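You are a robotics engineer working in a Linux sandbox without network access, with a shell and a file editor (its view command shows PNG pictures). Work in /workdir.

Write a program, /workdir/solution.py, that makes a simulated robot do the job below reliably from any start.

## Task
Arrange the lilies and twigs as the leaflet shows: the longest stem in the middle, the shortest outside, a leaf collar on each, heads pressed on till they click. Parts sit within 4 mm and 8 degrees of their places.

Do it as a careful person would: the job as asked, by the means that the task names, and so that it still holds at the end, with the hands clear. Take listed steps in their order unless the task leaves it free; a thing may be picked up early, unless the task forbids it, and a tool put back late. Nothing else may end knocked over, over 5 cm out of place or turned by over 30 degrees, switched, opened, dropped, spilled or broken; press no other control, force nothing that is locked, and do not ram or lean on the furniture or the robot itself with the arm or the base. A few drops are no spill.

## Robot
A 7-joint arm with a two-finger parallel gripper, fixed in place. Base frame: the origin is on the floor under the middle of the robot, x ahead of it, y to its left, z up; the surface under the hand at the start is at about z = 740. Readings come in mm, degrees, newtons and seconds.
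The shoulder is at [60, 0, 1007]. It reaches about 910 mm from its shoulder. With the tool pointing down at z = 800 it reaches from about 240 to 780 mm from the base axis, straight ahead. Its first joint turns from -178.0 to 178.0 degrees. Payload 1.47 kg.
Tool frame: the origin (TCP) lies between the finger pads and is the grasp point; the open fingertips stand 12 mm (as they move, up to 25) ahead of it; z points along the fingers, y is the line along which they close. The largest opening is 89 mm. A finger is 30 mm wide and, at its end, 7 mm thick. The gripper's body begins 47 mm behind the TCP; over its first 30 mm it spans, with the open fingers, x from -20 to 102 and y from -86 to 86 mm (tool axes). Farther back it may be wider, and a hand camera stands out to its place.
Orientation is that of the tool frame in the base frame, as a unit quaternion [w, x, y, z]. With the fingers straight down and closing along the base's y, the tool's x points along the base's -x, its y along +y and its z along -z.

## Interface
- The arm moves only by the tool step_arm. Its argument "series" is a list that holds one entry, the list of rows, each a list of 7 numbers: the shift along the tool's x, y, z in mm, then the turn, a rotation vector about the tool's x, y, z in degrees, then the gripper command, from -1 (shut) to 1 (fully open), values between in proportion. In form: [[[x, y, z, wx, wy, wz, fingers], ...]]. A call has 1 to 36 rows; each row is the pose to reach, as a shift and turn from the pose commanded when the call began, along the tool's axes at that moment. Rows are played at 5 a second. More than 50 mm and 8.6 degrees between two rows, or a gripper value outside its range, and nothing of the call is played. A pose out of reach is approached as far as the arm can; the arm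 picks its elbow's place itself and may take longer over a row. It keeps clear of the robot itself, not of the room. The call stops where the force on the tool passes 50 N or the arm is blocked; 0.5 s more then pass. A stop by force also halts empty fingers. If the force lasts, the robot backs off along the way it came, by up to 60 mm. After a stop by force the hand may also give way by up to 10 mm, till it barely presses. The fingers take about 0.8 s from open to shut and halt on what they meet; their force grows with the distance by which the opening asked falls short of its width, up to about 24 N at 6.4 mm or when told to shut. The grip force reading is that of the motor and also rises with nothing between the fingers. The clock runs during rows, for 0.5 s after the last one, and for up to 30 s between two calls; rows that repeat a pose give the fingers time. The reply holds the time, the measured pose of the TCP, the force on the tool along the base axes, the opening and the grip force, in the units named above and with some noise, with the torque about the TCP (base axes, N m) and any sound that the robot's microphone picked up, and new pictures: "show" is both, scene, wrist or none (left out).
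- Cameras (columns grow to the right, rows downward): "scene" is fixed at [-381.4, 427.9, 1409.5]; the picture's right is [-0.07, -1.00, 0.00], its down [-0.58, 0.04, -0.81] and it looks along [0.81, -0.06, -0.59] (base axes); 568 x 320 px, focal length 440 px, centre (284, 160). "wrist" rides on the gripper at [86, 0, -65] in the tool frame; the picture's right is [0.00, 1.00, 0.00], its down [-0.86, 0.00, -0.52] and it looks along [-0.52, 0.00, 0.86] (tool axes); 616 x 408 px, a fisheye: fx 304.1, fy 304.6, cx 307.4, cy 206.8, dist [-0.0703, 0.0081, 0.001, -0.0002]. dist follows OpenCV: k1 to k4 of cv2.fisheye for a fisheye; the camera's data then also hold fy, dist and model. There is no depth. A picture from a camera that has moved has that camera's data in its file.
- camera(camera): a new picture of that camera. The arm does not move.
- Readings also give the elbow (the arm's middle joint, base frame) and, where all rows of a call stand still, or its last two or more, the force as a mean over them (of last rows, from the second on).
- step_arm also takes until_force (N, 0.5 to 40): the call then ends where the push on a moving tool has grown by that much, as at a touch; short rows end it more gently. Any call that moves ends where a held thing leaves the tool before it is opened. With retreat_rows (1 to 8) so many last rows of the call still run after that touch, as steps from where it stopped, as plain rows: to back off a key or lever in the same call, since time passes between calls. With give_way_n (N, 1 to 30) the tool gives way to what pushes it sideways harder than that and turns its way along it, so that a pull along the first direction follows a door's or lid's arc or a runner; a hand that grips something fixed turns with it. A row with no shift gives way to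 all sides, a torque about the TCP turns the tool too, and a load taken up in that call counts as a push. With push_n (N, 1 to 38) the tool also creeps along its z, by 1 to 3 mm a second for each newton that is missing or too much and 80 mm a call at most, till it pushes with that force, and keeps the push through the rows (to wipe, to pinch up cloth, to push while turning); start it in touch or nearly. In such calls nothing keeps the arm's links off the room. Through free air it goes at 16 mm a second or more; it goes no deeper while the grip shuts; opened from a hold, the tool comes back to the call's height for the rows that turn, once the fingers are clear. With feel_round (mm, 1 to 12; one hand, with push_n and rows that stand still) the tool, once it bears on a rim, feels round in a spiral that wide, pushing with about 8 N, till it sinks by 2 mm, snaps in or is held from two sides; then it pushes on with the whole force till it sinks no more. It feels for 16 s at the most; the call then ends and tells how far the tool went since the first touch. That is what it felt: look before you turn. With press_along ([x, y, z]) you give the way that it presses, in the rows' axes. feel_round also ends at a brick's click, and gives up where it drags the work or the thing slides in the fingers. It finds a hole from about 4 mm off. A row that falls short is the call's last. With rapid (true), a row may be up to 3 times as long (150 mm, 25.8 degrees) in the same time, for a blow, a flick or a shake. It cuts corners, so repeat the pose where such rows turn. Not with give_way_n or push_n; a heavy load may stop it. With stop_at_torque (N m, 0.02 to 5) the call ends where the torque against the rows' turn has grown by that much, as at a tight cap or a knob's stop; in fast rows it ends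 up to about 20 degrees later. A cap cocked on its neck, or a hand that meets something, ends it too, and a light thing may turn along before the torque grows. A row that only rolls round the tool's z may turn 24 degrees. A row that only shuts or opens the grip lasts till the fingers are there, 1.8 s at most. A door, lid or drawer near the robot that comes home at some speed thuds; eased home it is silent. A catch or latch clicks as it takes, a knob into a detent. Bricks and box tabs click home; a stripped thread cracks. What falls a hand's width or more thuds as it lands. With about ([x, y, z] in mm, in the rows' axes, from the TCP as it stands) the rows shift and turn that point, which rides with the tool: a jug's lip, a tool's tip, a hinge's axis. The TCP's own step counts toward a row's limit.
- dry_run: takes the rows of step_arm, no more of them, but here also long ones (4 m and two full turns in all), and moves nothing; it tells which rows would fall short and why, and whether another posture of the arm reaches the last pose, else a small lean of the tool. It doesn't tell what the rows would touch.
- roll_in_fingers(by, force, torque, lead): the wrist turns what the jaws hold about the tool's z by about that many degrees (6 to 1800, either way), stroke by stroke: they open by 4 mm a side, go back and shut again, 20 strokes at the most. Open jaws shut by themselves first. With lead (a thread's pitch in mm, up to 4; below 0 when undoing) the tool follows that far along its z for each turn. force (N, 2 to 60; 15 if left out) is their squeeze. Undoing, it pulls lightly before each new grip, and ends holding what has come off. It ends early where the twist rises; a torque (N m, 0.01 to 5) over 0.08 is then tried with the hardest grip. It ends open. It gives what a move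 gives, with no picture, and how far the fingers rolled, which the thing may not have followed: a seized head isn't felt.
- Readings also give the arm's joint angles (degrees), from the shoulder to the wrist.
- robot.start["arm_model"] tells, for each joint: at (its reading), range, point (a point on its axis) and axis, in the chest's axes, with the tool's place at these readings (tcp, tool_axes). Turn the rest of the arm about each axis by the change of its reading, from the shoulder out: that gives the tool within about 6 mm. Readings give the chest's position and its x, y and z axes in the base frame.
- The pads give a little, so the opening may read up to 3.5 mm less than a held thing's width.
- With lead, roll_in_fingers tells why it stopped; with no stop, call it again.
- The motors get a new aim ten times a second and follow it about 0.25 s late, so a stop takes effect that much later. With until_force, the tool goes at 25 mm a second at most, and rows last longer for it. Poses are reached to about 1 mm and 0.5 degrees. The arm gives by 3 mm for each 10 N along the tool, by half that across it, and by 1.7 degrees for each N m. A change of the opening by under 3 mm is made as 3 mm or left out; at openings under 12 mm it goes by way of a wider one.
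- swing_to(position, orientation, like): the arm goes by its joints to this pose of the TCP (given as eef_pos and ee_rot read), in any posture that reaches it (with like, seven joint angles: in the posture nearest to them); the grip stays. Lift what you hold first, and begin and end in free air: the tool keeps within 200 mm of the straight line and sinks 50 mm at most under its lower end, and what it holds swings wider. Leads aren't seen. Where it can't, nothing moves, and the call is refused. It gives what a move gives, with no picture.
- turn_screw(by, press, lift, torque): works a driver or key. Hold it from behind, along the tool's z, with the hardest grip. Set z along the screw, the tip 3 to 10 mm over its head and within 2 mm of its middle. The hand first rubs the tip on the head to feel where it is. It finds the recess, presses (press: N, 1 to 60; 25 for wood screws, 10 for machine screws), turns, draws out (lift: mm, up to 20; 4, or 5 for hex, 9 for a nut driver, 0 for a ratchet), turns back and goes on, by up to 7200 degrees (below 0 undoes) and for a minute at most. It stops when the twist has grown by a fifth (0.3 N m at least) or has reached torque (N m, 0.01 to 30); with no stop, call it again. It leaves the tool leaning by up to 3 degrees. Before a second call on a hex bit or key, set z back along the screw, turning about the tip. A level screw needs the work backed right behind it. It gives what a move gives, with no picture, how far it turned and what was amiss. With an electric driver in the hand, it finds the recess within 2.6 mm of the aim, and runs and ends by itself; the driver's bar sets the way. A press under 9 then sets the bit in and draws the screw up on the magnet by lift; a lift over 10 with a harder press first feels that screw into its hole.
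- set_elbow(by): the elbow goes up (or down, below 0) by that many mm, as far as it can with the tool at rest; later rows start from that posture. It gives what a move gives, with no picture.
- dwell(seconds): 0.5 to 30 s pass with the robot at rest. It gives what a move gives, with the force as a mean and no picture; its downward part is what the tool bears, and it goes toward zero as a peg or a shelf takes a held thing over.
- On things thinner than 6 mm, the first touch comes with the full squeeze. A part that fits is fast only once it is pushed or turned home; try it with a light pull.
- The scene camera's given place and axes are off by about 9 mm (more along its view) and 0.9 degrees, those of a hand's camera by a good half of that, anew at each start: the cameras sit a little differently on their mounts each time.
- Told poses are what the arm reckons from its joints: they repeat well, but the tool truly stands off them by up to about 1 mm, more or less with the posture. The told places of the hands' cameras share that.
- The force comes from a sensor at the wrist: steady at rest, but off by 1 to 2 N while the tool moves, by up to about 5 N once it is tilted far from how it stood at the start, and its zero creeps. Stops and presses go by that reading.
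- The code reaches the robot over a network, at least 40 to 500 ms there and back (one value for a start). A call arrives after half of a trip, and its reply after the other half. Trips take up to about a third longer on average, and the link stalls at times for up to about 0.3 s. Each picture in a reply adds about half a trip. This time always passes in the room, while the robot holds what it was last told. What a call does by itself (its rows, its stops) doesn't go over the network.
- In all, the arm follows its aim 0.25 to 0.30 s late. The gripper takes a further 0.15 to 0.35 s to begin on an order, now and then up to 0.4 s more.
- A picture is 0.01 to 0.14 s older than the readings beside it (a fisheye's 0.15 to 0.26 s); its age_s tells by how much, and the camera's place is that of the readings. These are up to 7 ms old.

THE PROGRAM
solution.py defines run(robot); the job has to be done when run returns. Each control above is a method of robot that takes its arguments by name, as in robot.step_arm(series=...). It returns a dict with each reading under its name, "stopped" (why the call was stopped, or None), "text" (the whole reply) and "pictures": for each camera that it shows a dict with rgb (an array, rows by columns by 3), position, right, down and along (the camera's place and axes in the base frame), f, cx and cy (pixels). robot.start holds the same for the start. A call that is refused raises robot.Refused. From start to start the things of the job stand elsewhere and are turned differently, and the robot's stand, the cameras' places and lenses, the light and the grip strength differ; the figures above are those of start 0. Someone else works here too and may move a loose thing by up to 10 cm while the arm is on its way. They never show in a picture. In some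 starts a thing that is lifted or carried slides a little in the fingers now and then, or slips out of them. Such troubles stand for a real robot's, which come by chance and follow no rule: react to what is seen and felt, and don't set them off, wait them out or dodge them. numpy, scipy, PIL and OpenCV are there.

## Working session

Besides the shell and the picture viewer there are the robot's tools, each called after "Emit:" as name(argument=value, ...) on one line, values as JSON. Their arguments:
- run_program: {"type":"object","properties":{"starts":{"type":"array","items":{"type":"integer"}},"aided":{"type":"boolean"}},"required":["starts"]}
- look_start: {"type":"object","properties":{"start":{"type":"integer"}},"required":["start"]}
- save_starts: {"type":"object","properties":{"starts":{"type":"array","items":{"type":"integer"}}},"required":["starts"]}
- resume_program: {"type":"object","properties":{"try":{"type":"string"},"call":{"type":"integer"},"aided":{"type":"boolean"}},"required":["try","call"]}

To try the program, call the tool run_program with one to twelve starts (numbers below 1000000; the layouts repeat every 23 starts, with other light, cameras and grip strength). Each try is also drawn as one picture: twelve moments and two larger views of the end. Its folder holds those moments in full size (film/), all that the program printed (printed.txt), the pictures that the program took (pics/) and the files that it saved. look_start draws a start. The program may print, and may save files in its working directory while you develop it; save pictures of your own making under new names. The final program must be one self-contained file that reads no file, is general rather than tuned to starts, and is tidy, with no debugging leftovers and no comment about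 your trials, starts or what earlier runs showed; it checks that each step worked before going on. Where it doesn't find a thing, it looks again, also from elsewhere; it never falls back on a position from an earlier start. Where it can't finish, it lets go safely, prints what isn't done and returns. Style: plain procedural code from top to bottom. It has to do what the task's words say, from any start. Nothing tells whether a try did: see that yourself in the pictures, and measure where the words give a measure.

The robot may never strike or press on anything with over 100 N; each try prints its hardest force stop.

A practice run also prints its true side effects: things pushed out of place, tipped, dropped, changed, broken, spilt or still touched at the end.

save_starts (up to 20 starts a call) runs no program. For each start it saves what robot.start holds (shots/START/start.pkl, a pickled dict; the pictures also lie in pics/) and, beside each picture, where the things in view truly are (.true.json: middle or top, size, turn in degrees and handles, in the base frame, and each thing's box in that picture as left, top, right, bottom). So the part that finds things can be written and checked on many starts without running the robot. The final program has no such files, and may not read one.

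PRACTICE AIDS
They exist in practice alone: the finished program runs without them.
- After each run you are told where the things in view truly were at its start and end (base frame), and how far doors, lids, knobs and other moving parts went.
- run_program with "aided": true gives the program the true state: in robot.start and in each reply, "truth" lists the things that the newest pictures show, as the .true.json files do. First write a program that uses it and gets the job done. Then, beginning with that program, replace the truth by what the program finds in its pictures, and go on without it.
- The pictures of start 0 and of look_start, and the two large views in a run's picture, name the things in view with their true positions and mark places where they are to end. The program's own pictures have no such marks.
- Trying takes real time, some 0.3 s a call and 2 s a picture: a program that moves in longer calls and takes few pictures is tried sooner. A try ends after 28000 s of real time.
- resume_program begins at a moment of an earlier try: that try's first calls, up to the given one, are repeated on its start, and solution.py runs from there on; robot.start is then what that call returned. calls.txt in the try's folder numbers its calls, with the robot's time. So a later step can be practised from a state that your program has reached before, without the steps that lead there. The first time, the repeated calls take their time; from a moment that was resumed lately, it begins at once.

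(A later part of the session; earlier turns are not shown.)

```bash
cd /workdir; ./lg 21 25 9 13 | grep -v "^ found" | head -230
```

```text
=== step 9 [('collar', 0, 55)] call 298 t 783 real 525
plan collar [445.1 187.8 752.9] n 60 (([12, 15, -17, 0]), 14.2, '44+19', ([22.4, 12.6, -0.8, 122.5, 10.6, 57.9, -148.8]))
plan collar [858.7 153.1 753.6] n 38 (([12, 15, -6, 2]), 14.2, '109+19', ([0.6, 52.3, 9.5, 73. , 22.5, 29. , -118.7]))
plan collar [436. 67. 752.6] n 60 (([12, 15, -17, 0]), 14.2, '46+19', ([5.5, 4.2, -1. , 134. , 12.7, 54.1, -145.6]))
plan collar [609.3 -70.1 764.5] n 52 (([12, 15, -17, 1]), 14.2, '96+19', ([-6.5, 12.2, 1.3, 131.1, -31.2, 16.7, 0.8]))
plan collar [617.7 -113. 749. ] n 0 None
 fit part collar #304 p107 d [-0.5 -0.2 1.1 -0.6 1.5 0.1] score 0.83 ERR [1.2 0.8 2.3] tilt 1/0 yaw 164/164.0
plan collar [445.3 187.8 754. ] n 60 (([12, 15, -17, 0]), 14.2, '45+19', ([22.7, 11.1, -0.8, 124.5, 10.3, 55.9, -148.6]))
 fit part collar #307 p108 d [0. -0. -0.4 -0.3 -0.3 -0.2] score 0.84 ERR [1.3 0.8 1.9] tilt 1/0 yaw 164/164.0
plan collar [445.3 187.8 753.6] n 60 (([12, 15, -17, 0]), 14.2, '45+19', ([22.5, 11.2, -0.9, 124.4, 10.8, 55.9, -149.1]))
gap 15.0 14.2 [0.2 0.2 -0.3 -0.2 -0. -0.2]
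 fit load collar #315 p110 d [0.1 -0.4 -0.4 1.1 -1.2 -2. ] score 0.63 0.67 ERR [1.3 -1.3 1.4] tilt 12/10 yaw 37/38.0
 fit stand stand #315 p110 d [-1.7 0.5 0. 0. 0. -0.3] score 0.19 0.19 
 fit rod0 short #315 p110 d [-0.2 2.1 -0. 1.7 0.2 0. ] score 0.70 0.80 ERR [1. -0.2 0.2] tilt 13/13 yaw 88/20.0
TROUBLE the leaf collar cannot be put down as it is held
=== step 9 [('collar', 0, 55)] call 315 t 838 real 566
TROUBLE the leaf collar cannot be put down as it is held
=== step 9 [('collar', 0, 55)] call 316 t 842 real 568
TROUBLE the leaf collar cannot be put down as it is held
=== step 9 [('collar', 0, 55)] call 317 t 844 real 569
 fit load collar #322 p112 d [0.3 -0.3 -0.1 -0.1 -0.5 0.4] score 0.68 0.70 ERR [0.2 -1. 2.1] tilt 0/2 yaw 21/21.0
=== step 9 [('collar', 0, 55)] call 327 t 866 real 584
plan collar [858.7 153.1 753.6] n 38 (([12, 15, -6, 2]), 14.2, '109+19', ([0.6, 52.3, 9.5, 73. , 22.5, 29. , -118.7]))
plan collar [436. 67. 752.6] n 60 (([12, 15, 0, 1]), 14.2, '40+19', ([4.5, 6.4, -1.6, 131.4, 12.3, 54.7, -146.8]))
plan collar [609.3 -70.1 764.5] n 52 (([12, 15, 11, 2]), 14.2, '91+74', ([55. , 66.9, -77.6, 90.1, 43.8, 75.3, 137.4]))
plan collar [617.7 -113. 749. ] n 0 None
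plan collar [480. 180.2 753.5] n 49 (([12, 15, 0, 1]), 14.2, '48+23', ([23. , -0.8, 0.4, 147.9, -3.3, 18.1, 6.3]))
 fit part collar #330 p114 d [-0.4 0.2 1. -0.4 0.7 0.2] score 0.81 ERR [1. 0.7 1.9] tilt 0/0 yaw 142/-38.0
plan collar [436. 66.7 753.6] n 60 (([12, 15, 0, 0]), 14.2, '40+24', ([4.4, 5.6, -1.3, 132.4, 12.2, 53.7, -146.8]))
 fit part collar #333 p115 d [0. 0.1 -0. 0.1 0. -0.1] score 0.82 ERR [1. 0.7 1.9] tilt 0/0 yaw 142/-38.0
plan collar [436. 66.6 753.6] n 60 (([12, 15, 0, 0]), 14.2, '39+24', ([4.4, 5.6, -1.3, 132.4, 12.1, 53.7, -146.7]))
gap 13.9 14.2 [0.9 -0.2 0. -0.2 0. -0. ]
 fit load collar #343 p117 d [-0.2 -1.1 -0.2 0.8 -1.7 0.2] score 0.70 0.62 ERR [1.8 -1.1 1.1] tilt 13/13 yaw 40/-140.0
 fit stand stand #343 p117 d [-0.4 -0. 0. 0. 0. -0.1] score 0.20 0.20 
 fit rod0 short #343 p117 d [0.6 0.3 0. 0. -0.4 -0. ] score 0.72 0.99 ERR [1.2 -0.2 0.3] tilt 13/13 yaw 88/20.0
 fit load collar #346 p119 d [-0. -0.2 -0.1 -0.3 -0.1 0. ] score 0.65 0.66 ERR [1.6 -1. 1.2] tilt 13/13 yaw 40/-140.0
 fit stand stand #346 p119 d [-0. -0.1 0. 0. 0. 0. ] score 0.21 0.21 
 fit rod0 short #346 p119 d [-0.1 0.2 -0. 0.1 -0. -0. ] score 0.70 0.87 ERR [1.1 -0.2 0.3] tilt 13/13 yaw 88/20.0
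engage (0, 0) True height 0.8 of 52.0 [0.7, -0.5, 2.8]
 fit stand stand #352 p121 d [-0.3 0.1 0. 0. 0. -0.1] score 0.18 0.18 
 fit rod0 short #352 p121 d [0.5 -0.3 0. -0. 0.6 0. ] score 0.70 0.15 ERR [1.6 0.3 0.3] tilt 13/13 yaw 88/20.0
 fit placed collar #352 p121 d [-1.6 0. -0.4 -0.3 1. -0.3] score 0.75 0.84 -0.37 -0.06 ERR [0.3 -1.1 0.1] tilt 13/13 yaw 40/-140.0
=== step 10 [('collar', 4, 125)] call 352 t 941 real 639
plan collar [858.7 153.1 753.6] n 38 (([12, 0, -6, 2]), 14.2, '83+20', ([10.1, 50.4, 0.3, 77. , 0.5, 22.4, 87.9]))
plan collar [609.3 -70.1 764.5] n 52 (([12, -15, -17, 3]), 14.2, '61+20', ([4.9, 33.9, -0.9, 90.2, -21.7, 66.6, -3. ]))
plan collar [617.7 -113. 749. ] n 0 None
plan collar [480. 180.2 753.5] n 50 (([12, 0, 0, 0]), 14.2, '15+32', ([23.3, 8.8, 0. , 129.6, -0.3, 41.7, 3.4]))
 fit part collar #358 p123 d [-0. 0.4 -0.3 0.2 0.6 1.5] score 0.84 ERR [1. -0.4 1.5] tilt 1/0 yaw 22/22.0
plan collar [480. 180.6 753.2] n 54 (([12, 0, 0, 0]), 14.2, '17+32', ([23.2, 9.3, -0. , 128.8, 0.1, 42.6, 1.5]))
 fit part collar #361 p124 d [-0.1 -0.1 0.1 0. -0.3 -0. ] score 0.85 ERR [0.9 -0.5 1.6] tilt 0/0 yaw 22/22.0
plan collar [479.9 180.5 753.3] n 54 (([12, 0, 0, 0]), 14.2, '16+32', ([23.2, 9.1, -0. , 129.3, 0.1, 42.1, 1.5]))
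gap 13.9 14.2 [-0.4 -0.4 0.2 -0.2 0.3 -0.1]
 fit load collar #371 p126 d [-1.7 -0.4 0.7 0.6 -2.4 1.8] score 0.47 0.58 ERR [1.5 -0.9 1.9] tilt 8/10 yaw 109/107.0
 fit stand stand #371 p126 d [2.5 -0.7 0. 0. 0. 0.1] score 0.19 0.19 
 fit rod4 short #371 p126 d [1. -0.1 0. 0.7 -1.1 0. ] score 0.76 0.99 ERR [1.1 0.4 0.5] tilt 11/11 yaw -16/-85.0
 fit load collar #374 p128 d [0.1 -0.3 -0.2 0.1 0.2 -1.1] score 0.54 0.55 ERR [1.4 -0.4 1.9] tilt 11/13 yaw 106/105.0
 fit stand stand #374 p128 d [0.4 -0.3 0. 0. 0. 0.1] score 0.19 0.19 
 fit rod4 short #374 p128 d [0.3 -0.1 -0. -0.2 0. -0. ] score 0.74 0.96 ERR [1.1 0.5 0.6] tilt 11/11 yaw -16/-85.0
engage (0, 0) False height 1.2 of 52.0 [0.4, -0.2, -0.3]
 fit stand stand #380 p130 d [0.2 -0.1 0. 0. 0. 0.1] score 0.20 0.19 
 fit rod4 short #380 p130 d [0.6 0.5 0. -1.3 -1.5 -0. ] score 0.70 0.11 ERR [1.5 1.1 0.4] tilt 13/12 yaw -16/-85.0
 fit placed collar #380 p130 d [-0.8 0.5 0.7 0.1 -0.6 -1.2] score 0.71 0.84 0.68 -0.93 ERR [0.5 0.4 1.1] tilt 12/12 yaw 106/107.0
=== step 11 [('collar', 1, 115)] call 380 t 1016 real 695
plan collar [858.7 153.1 753.6] n 38 (([12, 0, 6, 2]), 14.2, '83+19', ([11.3, 50.3, -0. , 77.1, -0.2, 22.4, 89.5]))
plan collar [609.3 -70.1 764.5] n 52 (([12, 0, -6, 2]), 14.2, '93+19', ([0.6, 19. , 5.9, 118.3, -47.8, 44.4, 21.7]))
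plan collar [617.7 -113. 749. ] n 0 None
 fit part collar #387 p132 d [-0.6 2.4 0. 1.7 -0.3 -0.1] score 0.84 ERR [-1.2 -0. 1.9] tilt 0/0 yaw 102/-78.0
plan collar [856.8 152. 753.6] n 38 (([12, 0, 6, 1]), 14.2, '85+19', ([11.1, 51. , 0.1, 74.7, 0.2, 25.8, 89.3]))
 fit part collar #390 p133 d [0.2 -0.1 0.4 -0.1 -0.3 0.1] score 0.81 ERR [-1.2 0.1 2.3] tilt 1/0 yaw 102/-78.0
plan collar [856.9 152.1 754. ] n 38 (([12, 0, 6, 1]), 14.2, '83+19', ([10.9, 51. , 0.3, 74.8, 0.7, 25.6, 88.6]))
gap 15.6 14.2 [-0.1 -0.3 -0.4 0.1 -0.2 0.3]
 fit load collar #399 p135 d [0.8 -1.1 0.3 -1.6 -15.2 -0.5] score 0.35 0.42 ERR [3.7 -0.7 0.9] tilt 19/15 yaw -84/112.0
 fit stand stand #399 p135 d [-2. 0.4 0. 0. 0. -0.1] score 0.24 0.24 
 fit rod1 medium #399 p135 d [1. 0.7 0. 0.3 -0.4 0. ] score 0.79 0.99 ERR [1.6 0.5 0. ] tilt 7/8 yaw -31/-99.0
TROUBLE the leaf collar cannot be put down as it is held
=== step 11 [('collar', 1, 115)] call 399 t 1066 real 723
TROUBLE the leaf collar cannot be put down as it is held
=== step 11 [('collar', 1, 115)] call 400 t 1070 real 725
TROUBLE the leaf collar cannot be put down as it is held
=== step 11 [('collar', 1, 115)] call 401 t 1071 real 726
 fit load collar #407 p137 d [0.2 -0.1 0.2 -0.2 -0. -0.1] score 0.50 0.46 ERR [1.1 -2.7 1.4] tilt 0/19 yaw -158/37.0
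=== step 11 [('collar', 1, 115)] call 412 t 1094 real 740
plan collar [609.3 -70.1 764.5] n 52 (([12, 0, -6, 2]), 14.2, '93+19', ([0.6, 19. , 5.9, 118.3, -47.8, 44.4, 21.7]))
plan collar [617.7 -113. 749. ] n 0 None
plan collar [400.5 159.5 755.4] n 60 (([12, 0, -17, 0]), 14.2, '36+29', ([25. , -2.1, 0. , 142.9, -0.1, 39.4, 3.3]))
 fit part collar #415 p139 d [1.9 2.8 -1.3 0.1 -0.8 15.9] score 0.84 ERR [0.9 0.3 2.5] tilt 1/0 yaw -142/38.0
plan collar [399.9 156.3 754.2] n 52 (([12, 0, -17, 0]), 14.2, '51+29', ([25.3, -1.7, 0. , 142.5, -0.4, 40.2, -12.1]))
 fit part collar #418 p140 d [0.2 -0.3 -1.3 0.2 0.7 0.1] score 0.84 ERR [0.4 0.3 1.2] tilt 0/0 yaw -142/38.0
plan collar [399.4 156.3 752.9] n 56 (([12, 0, -17, 0]), 14.2, '38+29', ([25.4, -2.2, 0.1, 143.5, -0.4, 39. , -12.1]))
gap 14.3 14.2 [0.2 -0.2 -0.5 -0. 0.1 -0. ]
 fit load collar #427 p142 d [-0.7 -0.7 -0.1 0.1 -1.4 0.5] score 0.67 0.68 ERR [0.8 -0.1 1.2] tilt 8/8 yaw -81/98.0
 fit stand stand #427 p142 d [0.1 0. 0. 0. 0. -0.1] score 0.24 0.24 
 fit rod1 medium #427 p142 d [0.2 -0.5 0. -0.3 -0.3 0. ] score 0.76 0.99 ERR [1.3 0.3 0. ] tilt 7/8 yaw -32/-99.0
TROUBLE the leaf collar cannot be put down as it is held
=== step 11 [('collar', 1, 115)] call 427 t 1134 real 770
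TROUBLE the leaf collar cannot be put down as it is held
=== step 11 [('collar', 1, 115)] call 428 t 1138 real 772
TROUBLE the leaf collar cannot be put down as it is held
=== step 11 [('collar', 1, 115)] call 429 t 1140 real 773
 fit load collar #435 p144 d [0.2 -0.4 0.4 -0.5 1.5 -1.3] score 0.70 0.71 ERR [0.4 -1. 1.5] tilt 1/1 yaw -160/21.0
=== step 11 [('collar', 1, 115)] call 440 t 1162 real 786
plan collar [609.3 -70.1 764.5] n 52 (([12, 0, -6, 2]), 14.2, '93+19', ([0.6, 19. , 5.9, 118.3, -47.8, 44.4, 21.7]))
plan collar [617.7 -113. 749. ] n 0 None
plan collar [399.8 160.2 753. ] n 60 (([12, 0, -17, 0]), 14.2, '36+29', ([25.1, -2.1, 0. , 143.4, -0. , 38.6, 3.3]))
 fit part collar #443 p146 d [0.7 -1.1 0.4 -0.1 -0.8 0.6] score 0.86 ERR [1. 0.1 1.7] tilt 1/0 yaw -158/22.0
plan collar [398.9 161. 753.4] n 55 (([12, 0, -17, 0]), 14.2, '36+29', ([25.2, -1.5, -0. , 142.4, 0.1, 39.8, 2.7]))
 fit part collar #446 p147 d [-0. 0.1 -0.2 0.1 0.4 0. ] score 0.86 ERR [0.9 -0. 1.5] tilt 0/0 yaw -158/22.0
plan collar [398.9 161. 753.2] n 58 (([12, 0, -17, 0]), 14.2, '36+29', ([25.3, -1.8, -0. , 142.9, -0. , 39.3, 2.9]))
gap 14.3 14.2 [0.1 -0.1 0.5 0.4 -0.1 0.2]
 fit load collar #455 p149 d [-1. -0.9 0.4 0.2 -0.6 0.1] score 0.67 0.66 ERR [1.9 -0.2 1.1] tilt 8/7 yaw -82/98.0
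 fit stand stand #455 p149 d [0.2 -0.1 0. 0. 0. -0. ] score 0.25 0.25 
 fit rod1 medium #455 p149 d [-0. 0.2 0. -0.1 -0.1 0. ] score 0.79 0.99 ERR [1.2 0.7 0.1] tilt 7/8 yaw -32/-99.0
 fit load collar #458 p151 d [0.1 -0.3 -0.2 -0.4 0.1 -0.8] score 0.67 0.67 ERR [2.2 -0.1 0.4] tilt 7/7 yaw -82/98.0
 fit stand stand #458 p151 d [-0.2 0. 0. 0. 0. -0. ] score 0.25 0.25 
 fit rod1 medium #458 p151 d [-0.1 -0.1 0. 0.1 0.1 -0. ] score 0.76 0.86 ERR [1.3 0.5 0.1] tilt 7/8 yaw -32/-99.0
engage (0, 0) True height 0.7 of 52.0 [1.0, 0.2, 2.2]
 fit stand stand #464 p153 d [-0.4 -0. 0. 0. 0. 0. ] score 0.23 0.23 
 fit rod1 medium #464 p153 d [-1. 0.8 -0. -0.9 -0. 0. ] score 0.61 0.01 ERR [1.7 2.5 0.1] tilt 8/8 yaw -32/-99.0
 fit placed collar #464 p153 d [2.3 -0.3 0.4 0.3 0.8 0.5] score 0.85 0.85 0.43 0.36 ERR [1.2 -0.2 0.1] tilt 8/8 yaw -81/99.0
=== step 12 [('collar', 3, 65)] call 464 t 1225 real 830
plan collar [609.3 -70.1 764.5] n 52 (([12, -15, -17, 3]), 14.2, '61+17', ([4.9, 33.9, -0.9, 90.2, -21.7, 66.6, -3. ]))
plan collar [617.7 -113. 749. ] n 0 None
 fit part collar #469 p155 d [0.5 0.1 1. 0.5 0.3 -0.3] score 0.84 ERR [1.7 1.2 1.9] tilt 2/0 yaw 20/19.0
plan collar [609.8 -69.9 765.6] n 56 (([12, -15, -17, 3]), 14.2, '62+17', ([4.7, 34.4, -0.9, 89.2, -21.1, 67.4, -3.5]))
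 fit part collar #472 p156 d [0.1 -0.1 0. 0.2 -0.3 0.4] score 0.84 ERR [1.8 1.1 1.9] tilt 2/0 yaw 20/19.0
plan collar [609.9 -70. 765.6] n 54 (([12, -15, -17, 3]), 14.2, '62+17', ([4.6, 34.1, -0.9, 89.8, -21.1, 66.8, -3.9]))
gap 13.9 14.2 [-0.4 0.1 -0.1 -0. 0.2 -0. ]
 fit load collar #482 p158 d [-2.5 -0.7 2.3 0.8 -3.2 23.6] score 0.32 0.74 ERR [-0. 1. 2.6] tilt 7/17 yaw 73/61.0
 fit stand stand #482 p158 d [0.6 0. 0. 0. 0. 0.1] score 0.24 0.24 
 fit rod3 medium #482 p158 d [0.1 -0.4 -0. -0.2 -0.1 -0. ] score 0.76 0.99 ERR [1.3 0.7 0.2] tilt 6/6 yaw -32/-100.0
 fit load collar #485 p160 d [0.2 0.1 0.1 0.3 0.4 0.3] score 0.75 0.75 ERR [-0.1 0.9 2.3] tilt 5/18 yaw 49/37.0
 fit stand stand #485 p160 d [-0.2 0.6 0. 0. 0. -0.2] score 0.24 0.24 
 fit rod3 medium #485 p160 d [0.1 0.1 0. 0.6 -0.6 -0. ] score 0.76 0.93 ERR [0.6 0.1 0.1] tilt 7/6 yaw -32/-100.0
 fit load collar #488 p162 d [0. -0.1 0.1 0.2 0.9 -0.5] score 0.72 0.72 ERR [1. 1.1 2.1] tilt 6/17 yaw 48/37.0
 fit stand stand #488 p162 d [0. -0.1 0. 0. 0. -0.1] score 0.24 0.24 
 fit rod3 medium #488 p162 d [-0.1 0.3 -0. 0.3 0.2 -0. ] score 0.75 0.91 ERR [0.8 0.2 0.1] tilt 7/6 yaw -32/-100.0
engage (0, 0) False height 55.8 of 52.0 [0.7, 0.1, 0.5]
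engage (-2, 0) False height 55.8 of 52.0 [0.4, -0.1, 0.6]
engage (2, 0) False height 56.0 of 52.0 [0.4, 0.2, 0.3]
engage (0, 2) False height 55.9 of 52.0 [0.5, -0.1, 0.5]
engage (0, -2) False height 55.5 of 52.0 [0.8, 0.1, 0.4]
engage (-4, 0) False height 55.7 of 52.0 [0.6, 0.0, 0.5]
engage (4, 0) False height 55.0 of 52.0 [0.4, 0.0, 0.3]
TROUBLE the leaf collar does not go in
=== step 12 [('collar', 3, 65)] call 509 t 1310 real 877
 fit load collar #513 p164 d [-0.4 -0.3 0.3 -0.1 1. 0.6] score 0.67 0.68 ERR [0.1 0.8 2.7] tilt 6/18 yaw 49/38.0
 fit stand stand #513 p164 d [0.1 0.2 0. 0. 0. -0. ] score 0.25 0.25 
 fit rod3 medium #513 p164 d [0.1 -0.2 0. -0.5 -0.2 -0. ] score 0.75 0.97 ERR [0.7 0.5 0.1] tilt 7/7 yaw -32/-100.0
 fit load collar #516 p166 d [0.3 -0. 0. 0.1 0.6 0.4] score 0.69 0.69 ERR [0.1 0.8 2.3] tilt 7/18 yaw 49/37.0
 fit stand stand #516 p166 d [0. -0. 0. 0. 0. -0.] score 0.25 0.25 
 fit rod3 medium #516 p166 d [-0.1 -0. 0. 0. 0.1 -0. ] score 0.75 0.93 ERR [0.7 0.5 0.1] tilt 7/7 yaw -32/-100.0
engage (0, 0) False height 56.0 of 52.0 [0.5, -0.3, -0.1]
engage (-2, 0) False height 56.2 of 52.0 [0.5, 0.2, 0.4]
engage (2, 0) False height 55.8 of 52.0 [0.5, -0.1, 0.4]
engage (0, 2) False height 56.1 of 52.0 [0.7, 0.1, 0.5]
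engage (0, -2) False height 47.4 of 52.0 [1.2, -0.2, 0.2]
engage (-4, 0) False height 56.0 of 52.0 [0.8, 0.0, 0.2]
engage (4, 0) False height 55.1 of 52.0 [0.5, -0.3, 0.1]
TROUBLE the leaf collar does not go in
=== step 12 [('collar', 3, 65)] call 537 t 1353 real 907
 fit load collar #541 p168 d [-0.1 -0. 0. -0.1 -0.9 0.2] score 0.68 0.69 ERR [0.9 0.7 2.3] tilt 7/18 yaw 49/38.0
 fit stand stand #541 p168 d [0. 0.1 0. 0. 0. -0.1] score 0.25 0.25 
 fit rod3 medium #541 p168 d [0. 0.3 0. -0. -0.6 -0. ] score 0.77 0.96 ERR [1.4 0.1 0.1] tilt 7/8 yaw -32/-95.0
 fit load collar #544 p170 d [0.1 -0.1 0.2 0.1 0. 0.1] score 0.70 0.67 ERR [1.1 1.5 3. ] tilt 7/18 yaw 49/37.0
 fit stand stand #544 p170 d [-0.1 -0. 0. 0. 0. 0. ] score 0.25 0.25 
 fit rod3 medium #544 p170 d [0.3 -0.2 -0. 0.1 -0.3 0. ] score 0.75 0.92 ERR [1.3 -0.1 0. ] tilt 7/8 yaw -32/-95.0
engage (0, 0) False height 55.9 of 52.0 [0.5, 0.0, 0.5]
engage (-2, 0) False height 56.0 of 52.0 [0.5, -0.2, 0.4]
engage (2, 0) False height 55.9 of 52.0 [0.7, -0.2, 0.3]
engage (0, 2) False height 56.0 of 52.0 [0.2, -0.2, 0.4]
engage (0, -2) False height 55.8 of 52.0 [0.6, -0.4, 0.5]
engage (-4, 0) False height 45.1 of 52.0 [0.7, -0.3, 0.5]
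engage (4, 0) False height 55.5 of 52.0 [0.5, -0.3, 0.7]
TROUBLE the leaf collar does not go in
=== step 12 [('collar', 3, 65)] call 565 t 1395 real 937
 fit load collar #572 p172 d [-0.2 0.1 0. -0.2 -0.2 -0.3] score 0.65 0.65 ERR [1.2 0.2 2.8] tilt 1/25 yaw 21/11.0
=== step 12 [('collar', 3, 65)] call 577 t 1419 real 952
plan collar [617.7 -113. 749. ] n 0 None
plan collar [400.7 159.6 756.1] n 60 (([12, -15, -17, 1]), 14.2, '30+18', ([24.5, 11.5, -0.1, 124. , 0.8, 59.7, 2.2]))
 fit part collar #580 p174 d [3.5 -0.6 -1.9 7.2 12.3 -16.9] score 0.39 ERR [3.8 9.3 10.1] tilt 14/89 yaw 5/26.0
 fit anew collar #580 p174 d [-0.2 4.9 2.8 89.5 0.4 5.3] score 0.70 ERR [1.2 0.2 0.1] tilt 89/89 yaw 25/26.0
plan collar [403.8 153.2 747. ] n 0 None
TROUBLE the leaf collar cannot be taken as it lies
=== step 12 [('collar', 3, 65)] call 580 t 1428 real 961
plan collar [617.7 -113. 749. ] n 0 None
plan collar [403.8 153.2 747. ] n 0 None
plan collar [617.7 -113. 749. ] n 0 None
plan collar [403.8 153.2 747. ] n 20 (([28.3, -30. , 0. , 4. ]), 83.5, '116+20', ([-36.1, 31. , 24.8, 121.8, 35.2, 72.7, -151.6]))
 fit part collar #585 p176 d [-0.2 -1. 0.6 0.7 0.7 -4. ] score 0.84 ERR [1.6 -0.3 -1.1] tilt 90/89 yaw 26/26.0
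plan collar [404.1 152.7 745.9] n 20 (([28.3, -30. , 0. , 3. ]), 83.5, '111+31', ([-34.6, 33.6, 24.2, 118.3, 33. , 74.9, -146.8]))
 fit part collar #588 p177 d [0. 0.3 0.1 0. 0.1 -0.4] score 0.83 ERR [1.7 -0.3 -0.9] tilt 90/89 yaw 26/26.0
plan collar [404.2 152.6 746.1] n 20 (([28.3, -30. , 0. , 3. ]), 83.5, '107+31', ([-34.4, 33.8, 24.2, 117.9, 32.8, 75.2, -146.3]))
gap 84.0 83.5 [-0. 0.4 0.1 -0.1 -0.1 0.2]
 fit load collar #596 p179 d [2.2 -1.1 -0.8 -0.7 1.6 3.6] score 0.89 0.89 ERR [0.6 -1.1 1.8] tilt 2/1 yaw -110/-112.0
=== step 12 [('collar', 3, 65)] call 601 t 1490 real 995
plan collar [617.7 -113. 749. ] n 0 None
plan collar [401.3 159.7 753.3] n 58 (([12, -15, -11, 1]), 14.2, '34+18', ([30.8, 7.2, 1.2, 130.1, -10.2, 55.3, -27.9]))
 fit part collar #606 p181 d [-2.4 0.4 -0.5 -0. -0.8 -2. ] score 0.82 ERR [1.7 0.9 1.1] tilt 0/0 yaw -115/-115.0
plan collar [402.6 161.9 752.8] n 58 (([12, -15, 0, 1]), 14.2, '34+19', ([30.1, 7.1, 1.3, 130.3, -10.2, 56.1, -26.6]))
 fit part collar #609 p182 d [-0.1 0. -0.1 0.2 0.3 -0.1] score 0.84 ERR [1.6 1. 1. ] tilt 0/0 yaw -115/-115.0
plan collar [402.6 162. 752.7] n 58 (([12, -15, 0, 1]), 14.2, '33+18', ([30.1, 6.7, 1.3, 130.7, -10.3, 55.7, -26.5]))
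gap 14.3 14.2 [-0.4 -0.3 0. 0.1 0.1 0. ]
 fit load collar #618 p184 d [-0.7 -1. 0.2 -0.4 0.1 0.7] score 0.67 0.69 ERR [0.8 -0.2 1.3] tilt 8/7 yaw -130/-131.0
 fit stand stand #618 p184 d [0.2 -0.8 0. 0. 0. 0.2] score 0.24 0.24 
 fit rod3 medium #618 p184 d [0.2 -0.7 -0. -0.2 0.1 0. ] score 0.75 0.99 ERR [1.2 -0.1 0.1] tilt 7/8 yaw -32/-95.0
 fit load collar #621 p186 d [-0. -0.2 -0.1 -0.3 0.1 0.7] score 0.70 0.72 ERR [0.7 -0.9 0.8] tilt 8/7 yaw -130/-132.0
 fit stand stand #621 p186 d [-0.1 -0. 0. 0. 0. 0.1] score 0.24 0.24 
 fit rod3 medium #621 p186 d [0.2 -0. 0. -0.1 0. -0. ] score 0.74 0.99 ERR [1.3 -0.3 0.1] tilt 7/8 yaw -32/-95.0
engage (0, 0) False height 1.0 of 52.0 [0.7, -0.2, 0.3]
 fit stand stand #627 p188 d [0.1 0. 0. 0. 0. 0. ] score 0.24 0.23 
 fit rod3 medium #627 p188 d [0.3 0.4 0. -0.5 -0.3 0. ] score 0.85 0.26 ERR [1.6 0.5 0.1] tilt 8/8 yaw -32/-95.0
 fit placed collar #627 p188 d [-0.1 -0.1 1. 0.4 1.1 -1.5] score 0.72 0.85 0.99 -1.20 ERR [1.1 1. 0.6] tilt 8/8 yaw -132/-132.0
=== step 13 [('collar', 2, 80)] call 627 t 1558 real 1043
plan collar [617.7 -113. 749. ] n 0 None
plan collar [617.7 -113. 749. ] n 0 None
TROUBLE no leaf collar can be taken as it lies
=== step 13 [('collar', 2, 80)] call 627 t 1558 real 1043
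plan collar [617.5 -114.2 748.5] n 0 None
plan collar [617.5 -114.2 748.5] n 0 None
TROUBLE no leaf collar can be taken as it lies
=== step 13 [('collar', 2, 80)] call 633 t 1573 real 1050
plan collar [617.6 -114.2 749.2] n 0 None
plan collar [617.6 -114.2 749.2] n 0 None
TROUBLE no leaf collar can be taken as it lies
=== step 13 [('collar', 2, 80)] call 637 t 1583 real 1055
plan collar [617.7 -114.3 749.1] n 0 None
plan collar [617.7 -114.3 749.1] n 0 None
TROUBLE no leaf collar can be taken as it lies
=== step 13 [('collar', 2, 80)] call 641 t 1594 real 1060
plan collar [618.1 -114.3 750. ] n 0 None
```

View /workdir/runs/021_start25/film.png

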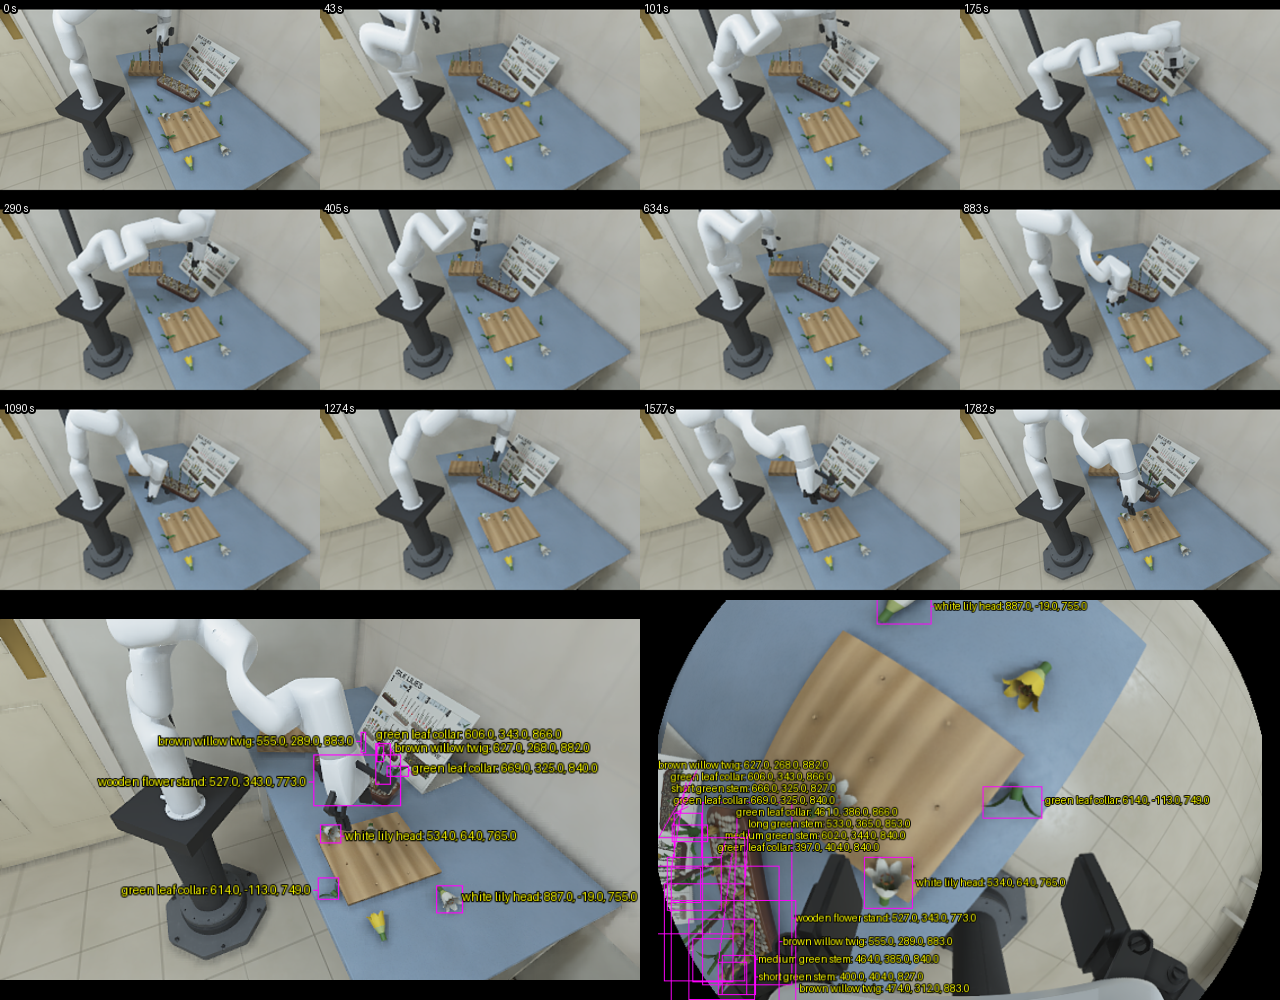

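```bash
cd /workdir; ls runs dev; tail -45 runs/016_start19/solution.py; cat runs/016_start19/log.txt | cut -c1-220 | head -50; echo ------; tail -40 runs/017_start19/solution.py; cat runs/017_start19/log.txt | cut -c1-220 | head -60
```

```text
dev:
_resume.py
ba.py
cal0.npy
cal1.npy
cal10.npy
cal11.npy
cal12.npy
cal13.npy
cal14.npy
cal15.npy
cal16.npy
cal17.npy
cal18.npy
cal19.npy
cal2.npy
cal20.npy
cal21.npy
cal22.npy
cal3.npy
cal4.npy
cal5.npy
cal6.npy
cal7.npy
cal8.npy
cal9.npy
cam.py
e1.py
e2.py
e3.py
e4.py
e5.py
e6.py
e7.py
hook.py
kin.py
lint.py
mk19.py
off.py
rs.py
s5.py
sf.py
sheet.py
sv.py
t1.py
t10.py
t11.py
t12.py
t13.py
t14.py
t2.py
t3.py
t4.py
t5.py
t6.py
t7.py
t8.py
t9.py
top.py
world0.pkl
world1.pkl
world10.pkl
world11.pkl
world12.pkl
world13.pkl
world14.pkl
world15.pkl
world16.pkl
world17.pkl
world18.pkl
world19.pkl
world2.pkl
world20.pkl
world21.pkl
world22.pkl
world3.pkl
world4.pkl
world5.pkl
world6.pkl
world7.pkl
world8.pkl
world9.pkl
x1.py
xlib.py

runs:
003_start1
004_start1
005_start5
006_start5
007_start5
008_start5
009_start0
009_start2
010_start1
010_start10
010_start11
010_start12
010_start3
010_start4
010_start5
010_start6
010_start7
010_start8
010_start9
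011_start13
011_start14
011_start15
011_start16
011_start17
011_start18
011_start19
011_start20
011_start21
011_start22
012_start5
013_start5
014_start0
015_start0
016_start19
017_start19
018_start0
018_start1
019_start0
019_start1
020_start1
021_start23
021_start25
    h=[l for l in r['text'].splitlines() if l.startswith('heard')]
    with open('replies.txt','a') as f: print(S.calls,r['t'],r['eef_pos'],r['force'],r['finger_gap'],r.get('grasp_force'),np.round(r['joint angles']),r.get('stopped'),h,file=f)
    if r.get('stopped') and 'force on the tool changed' not in r['stopped'] or h: log('  call',S.calls,r.get('stopped'),h)
    if r.get('truth'): S.truth=r['truth']
def log_view(v):
    v.number=S.pics; v.gap=S.gap
def _true(kind,pose):
    T=getattr(S,'truth',None)
    if not T or kind not in NAMES: return ''
    c={'twig':106.5,'collar':15.3,'white':31.5,'yellow':31.5}.get(kind) or STEM_LENGTH[kind]/2
    p=point_of(pose,z=c); T=[t for t in T if kind in t['name']]
    if not T: return ''
    t=min(T,key=lambda t:norm(p-t['centre']))
    return 'ERR %s tilt %.0f/%s yaw %.0f/%s'%(p-t['centre'],np.degrees(np.arccos(min(1,pose[2,2]))),t['tilt'],bearing(pose[:3,0]),t['yaw'])
def log_fit(tag,kind,before,after,score,views):
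    world=tool_pose()@after if tag=='load' else after
    d=inv(before)@after
    if tag=='load': d=inv(S.load.grasp.pivot)@d@S.load.grasp.pivot
    log('  fit',tag,kind,'#%d p%d'%(S.calls,S.pics),'d',vec6(d),'score',' '.join('%.2f'%x for x in np.ravel(score)),_true(kind,world))
    with open('fits.pkl','ab') as f: _pk.dump(dict(tag=tag,kind=kind,call=S.calls,before=before,after=after,score=score,views=[(v.number,v.gap) for v in views],tool=tool_pose(),
        cast=S.cast,mount=S.mount,camera=S.camera,pivot=S.load.grasp.pivot if S.load else None,in_hand=S.load.in_hand if S.load else None,truth=getattr(S,'truth',None),
        parts=[(p.kind,place_of(p),p.step) for p in S.parts],fixtures=dict(S.fixtures)),f)
def log_world():
    log('world call',S.calls,'t',S.reading['t'],'mount',np.round(vec6(S.mount),2).tolist(),'table',S.table,{k:missing(k) for k in NAMES if missing(k)},'stand',vec6(S.fixtures['stand']))
    _pk.dump((S.fixtures,[vars(p) for p in S.parts],S.outline,S.cast,S.mount,S.camera),open('world.pkl','wb'))
def log_grasps(*a): pass

def run(robot):
    begin(robot)
    S.outline=np.array([[0,-900],[900,-900],[900,900],[0,900.]])
    go(shift(z=120)@tool_pose())
    rng=np.random.default_rng(1); out=[]
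    while len(out)<170:
        q=np.array([rng.uniform(-25,45),rng.uniform(-30,30),rng.uniform(-25,25),rng.uniform(60,140),rng.uniform(-110,110),rng.uniform(-70,125),rng.uniform(-150,150)])
        q0=posture(); d=np.abs(q-q0).max()
        if rng.random()<.6: q=q0+(q-q0)*min(1,70/d)
        way=forward(np.linspace(q0,q,20))[0]
        if way[:,2,3].min()<1120 or norm(way[:,:2,3],axis=1).max()>720 or norm(way[:,:2,3],axis=1).min()<250: continue
        T=way[-1]; x,y,z,w=Rotation.from_matrix(T[:3,:3]).as_quat().tolist()
        seg=np.linspace(way[0,:3,3],way[-1,:3,3],50); dev=norm(way[:,None,:3,3]-seg,axis=-1).min(1).max(); sink=way[[0,-1],2,3].min()-way[:,2,3].min()
        try:
            note(robot.swing_to(position=T[:3,3].tolist(),orientation=[w,x,y,z],like=q.tolist())); r=posture()
        except robot.Refused as e: r=None
        out.append((q0,q,r,dev,sink))
    _pk.dump(out,open('sw.pkl','wb'))
------
    log('  fit',tag,kind,'#%d p%d'%(S.calls,S.pics),'d',vec6(d),'score',' '.join('%.2f'%x for x in np.ravel(score)),_true(kind,world))
    with open('fits.pkl','ab') as f: _pk.dump(dict(tag=tag,kind=kind,call=S.calls,before=before,after=after,score=score,views=[(v.number,v.gap) for v in views],tool=tool_pose(),
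        cast=S.cast,mount=S.mount,camera=S.camera,pivot=S.load.grasp.pivot if S.load else None,in_hand=S.load.in_hand if S.load else None,truth=getattr(S,'truth',None),
        parts=[(p.kind,place_of(p),p.step) for p in S.parts],fixtures=dict(S.fixtures)),f)
def log_world():
    log('world call',S.calls,'t',S.reading['t'],'mount',np.round(vec6(S.mount),2).tolist(),'table',S.table,{k:missing(k) for k in NAMES if missing(k)},'stand',vec6(S.fixtures['stand']))
    _pk.dump((S.fixtures,[vars(p) for p in S.parts],S.outline,S.cast,S.mount,S.camera),open('world.pkl','wb'))
def log_grasps(*a): pass

def follow(poses):
    while len(poses):
        steps=inv(tool_pose())@poses[:35]
        n=max(1,int(np.argmax(np.r_[norm(rotation_vector(steps),axis=1)>100,True])))
        rows=np.column_stack([steps[:n,:3,3],rotation_vector(steps[:n]),np.ones(n)])
        note(S.robot.step_arm(series=[rows.tolist()])); poses=poses[n:]
        if S.reading['stopped']: return S.reading['stopped']
def path(Q):
    J=np.vstack([np.linspace(a,b,int(np.abs(b-a).max())+2) for a,b in zip(Q,Q[1:])]); T=forward(J)[0]
    d,a=apart(T[:-1],T[1:]); c=np.cumsum(np.maximum(d/35,a/5.5)); k=np.r_[np.nonzero(np.diff(np.floor(c)))[0]+1,len(T)-1]
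    return T[k]
def run(robot):
    begin(robot); log(S.arm.limits)
    S.outline=np.array([[0,-900],[900,-900],[900,900],[0,900.]])
    go(shift(z=120)@tool_pose())
    rng=np.random.default_rng(1); out=[]
    while len(out)<90:
        q0=posture(); up=q0[5]>0
        q=np.array([rng.uniform(-25,45),rng.uniform(-40,20),rng.uniform(-10,10),rng.uniform(60,140),rng.uniform(-80,80),rng.uniform(-70,-25) if up and rng.random()<.7 else rng.uniform(30,110),rng.uniform(-120,120)])
        Q=[q0,q]; mode=0
        if q[5]*q0[5]<0 and rng.random()<.6:
            m=(q0+q)/2; m[2]=m[4]=0; a=m.copy(); b=m.copy(); a[5]=np.sign(q0[5])*30; b[5]=-a[5]; Q=[q0,a,b,q]; mode=1
        way=path(Q)
        if way[:,2,3].min()<min(1100,way[0,2,3]-1) or norm(way[:,:2,3],axis=1).max()>750 or norm(way[:,:2,3],axis=1).min()<250: continue
        t=S.reading['t']; st=follow(way); r=posture()
        out.append((q0,q,r,mode,st,apart(tool_pose(),way[-1]),S.reading['t']-t,len(way)))
        if np.abs(r-q).max()>60:
            h=np.array([0,-20,0,100,0,100,0.]); T=forward(h[None])[0][0]; x,y,z,w=Rotation.from_matrix(T[:3,:3]).as_quat().tolist()
            try: note(robot.swing_to(position=T[:3,3].tolist(),orientation=[w,x,y,z],like=h.tolist())); log('reset',posture())
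            except robot.Refused as e: log('reset refused',r)
    _pk.dump(out,open('sw.pkl','wb'))
[[-175. -116. -175.   -3. -175.  -95. -175.]
 [ 175.  118.  175.  181.  175.  178.  175.]]
reset [  0.  -20.2  -0.1 100.2   0.   99.9  -0.1]
reset [  0.5 -19.9  -0.4  99.8  -0.1 100.2   0. ]
reset [ -0.1 -20.1   0.  100.1   0.2  99.9  -0.1]cat: runs/016_start19/log.txt: No such file or directory
```

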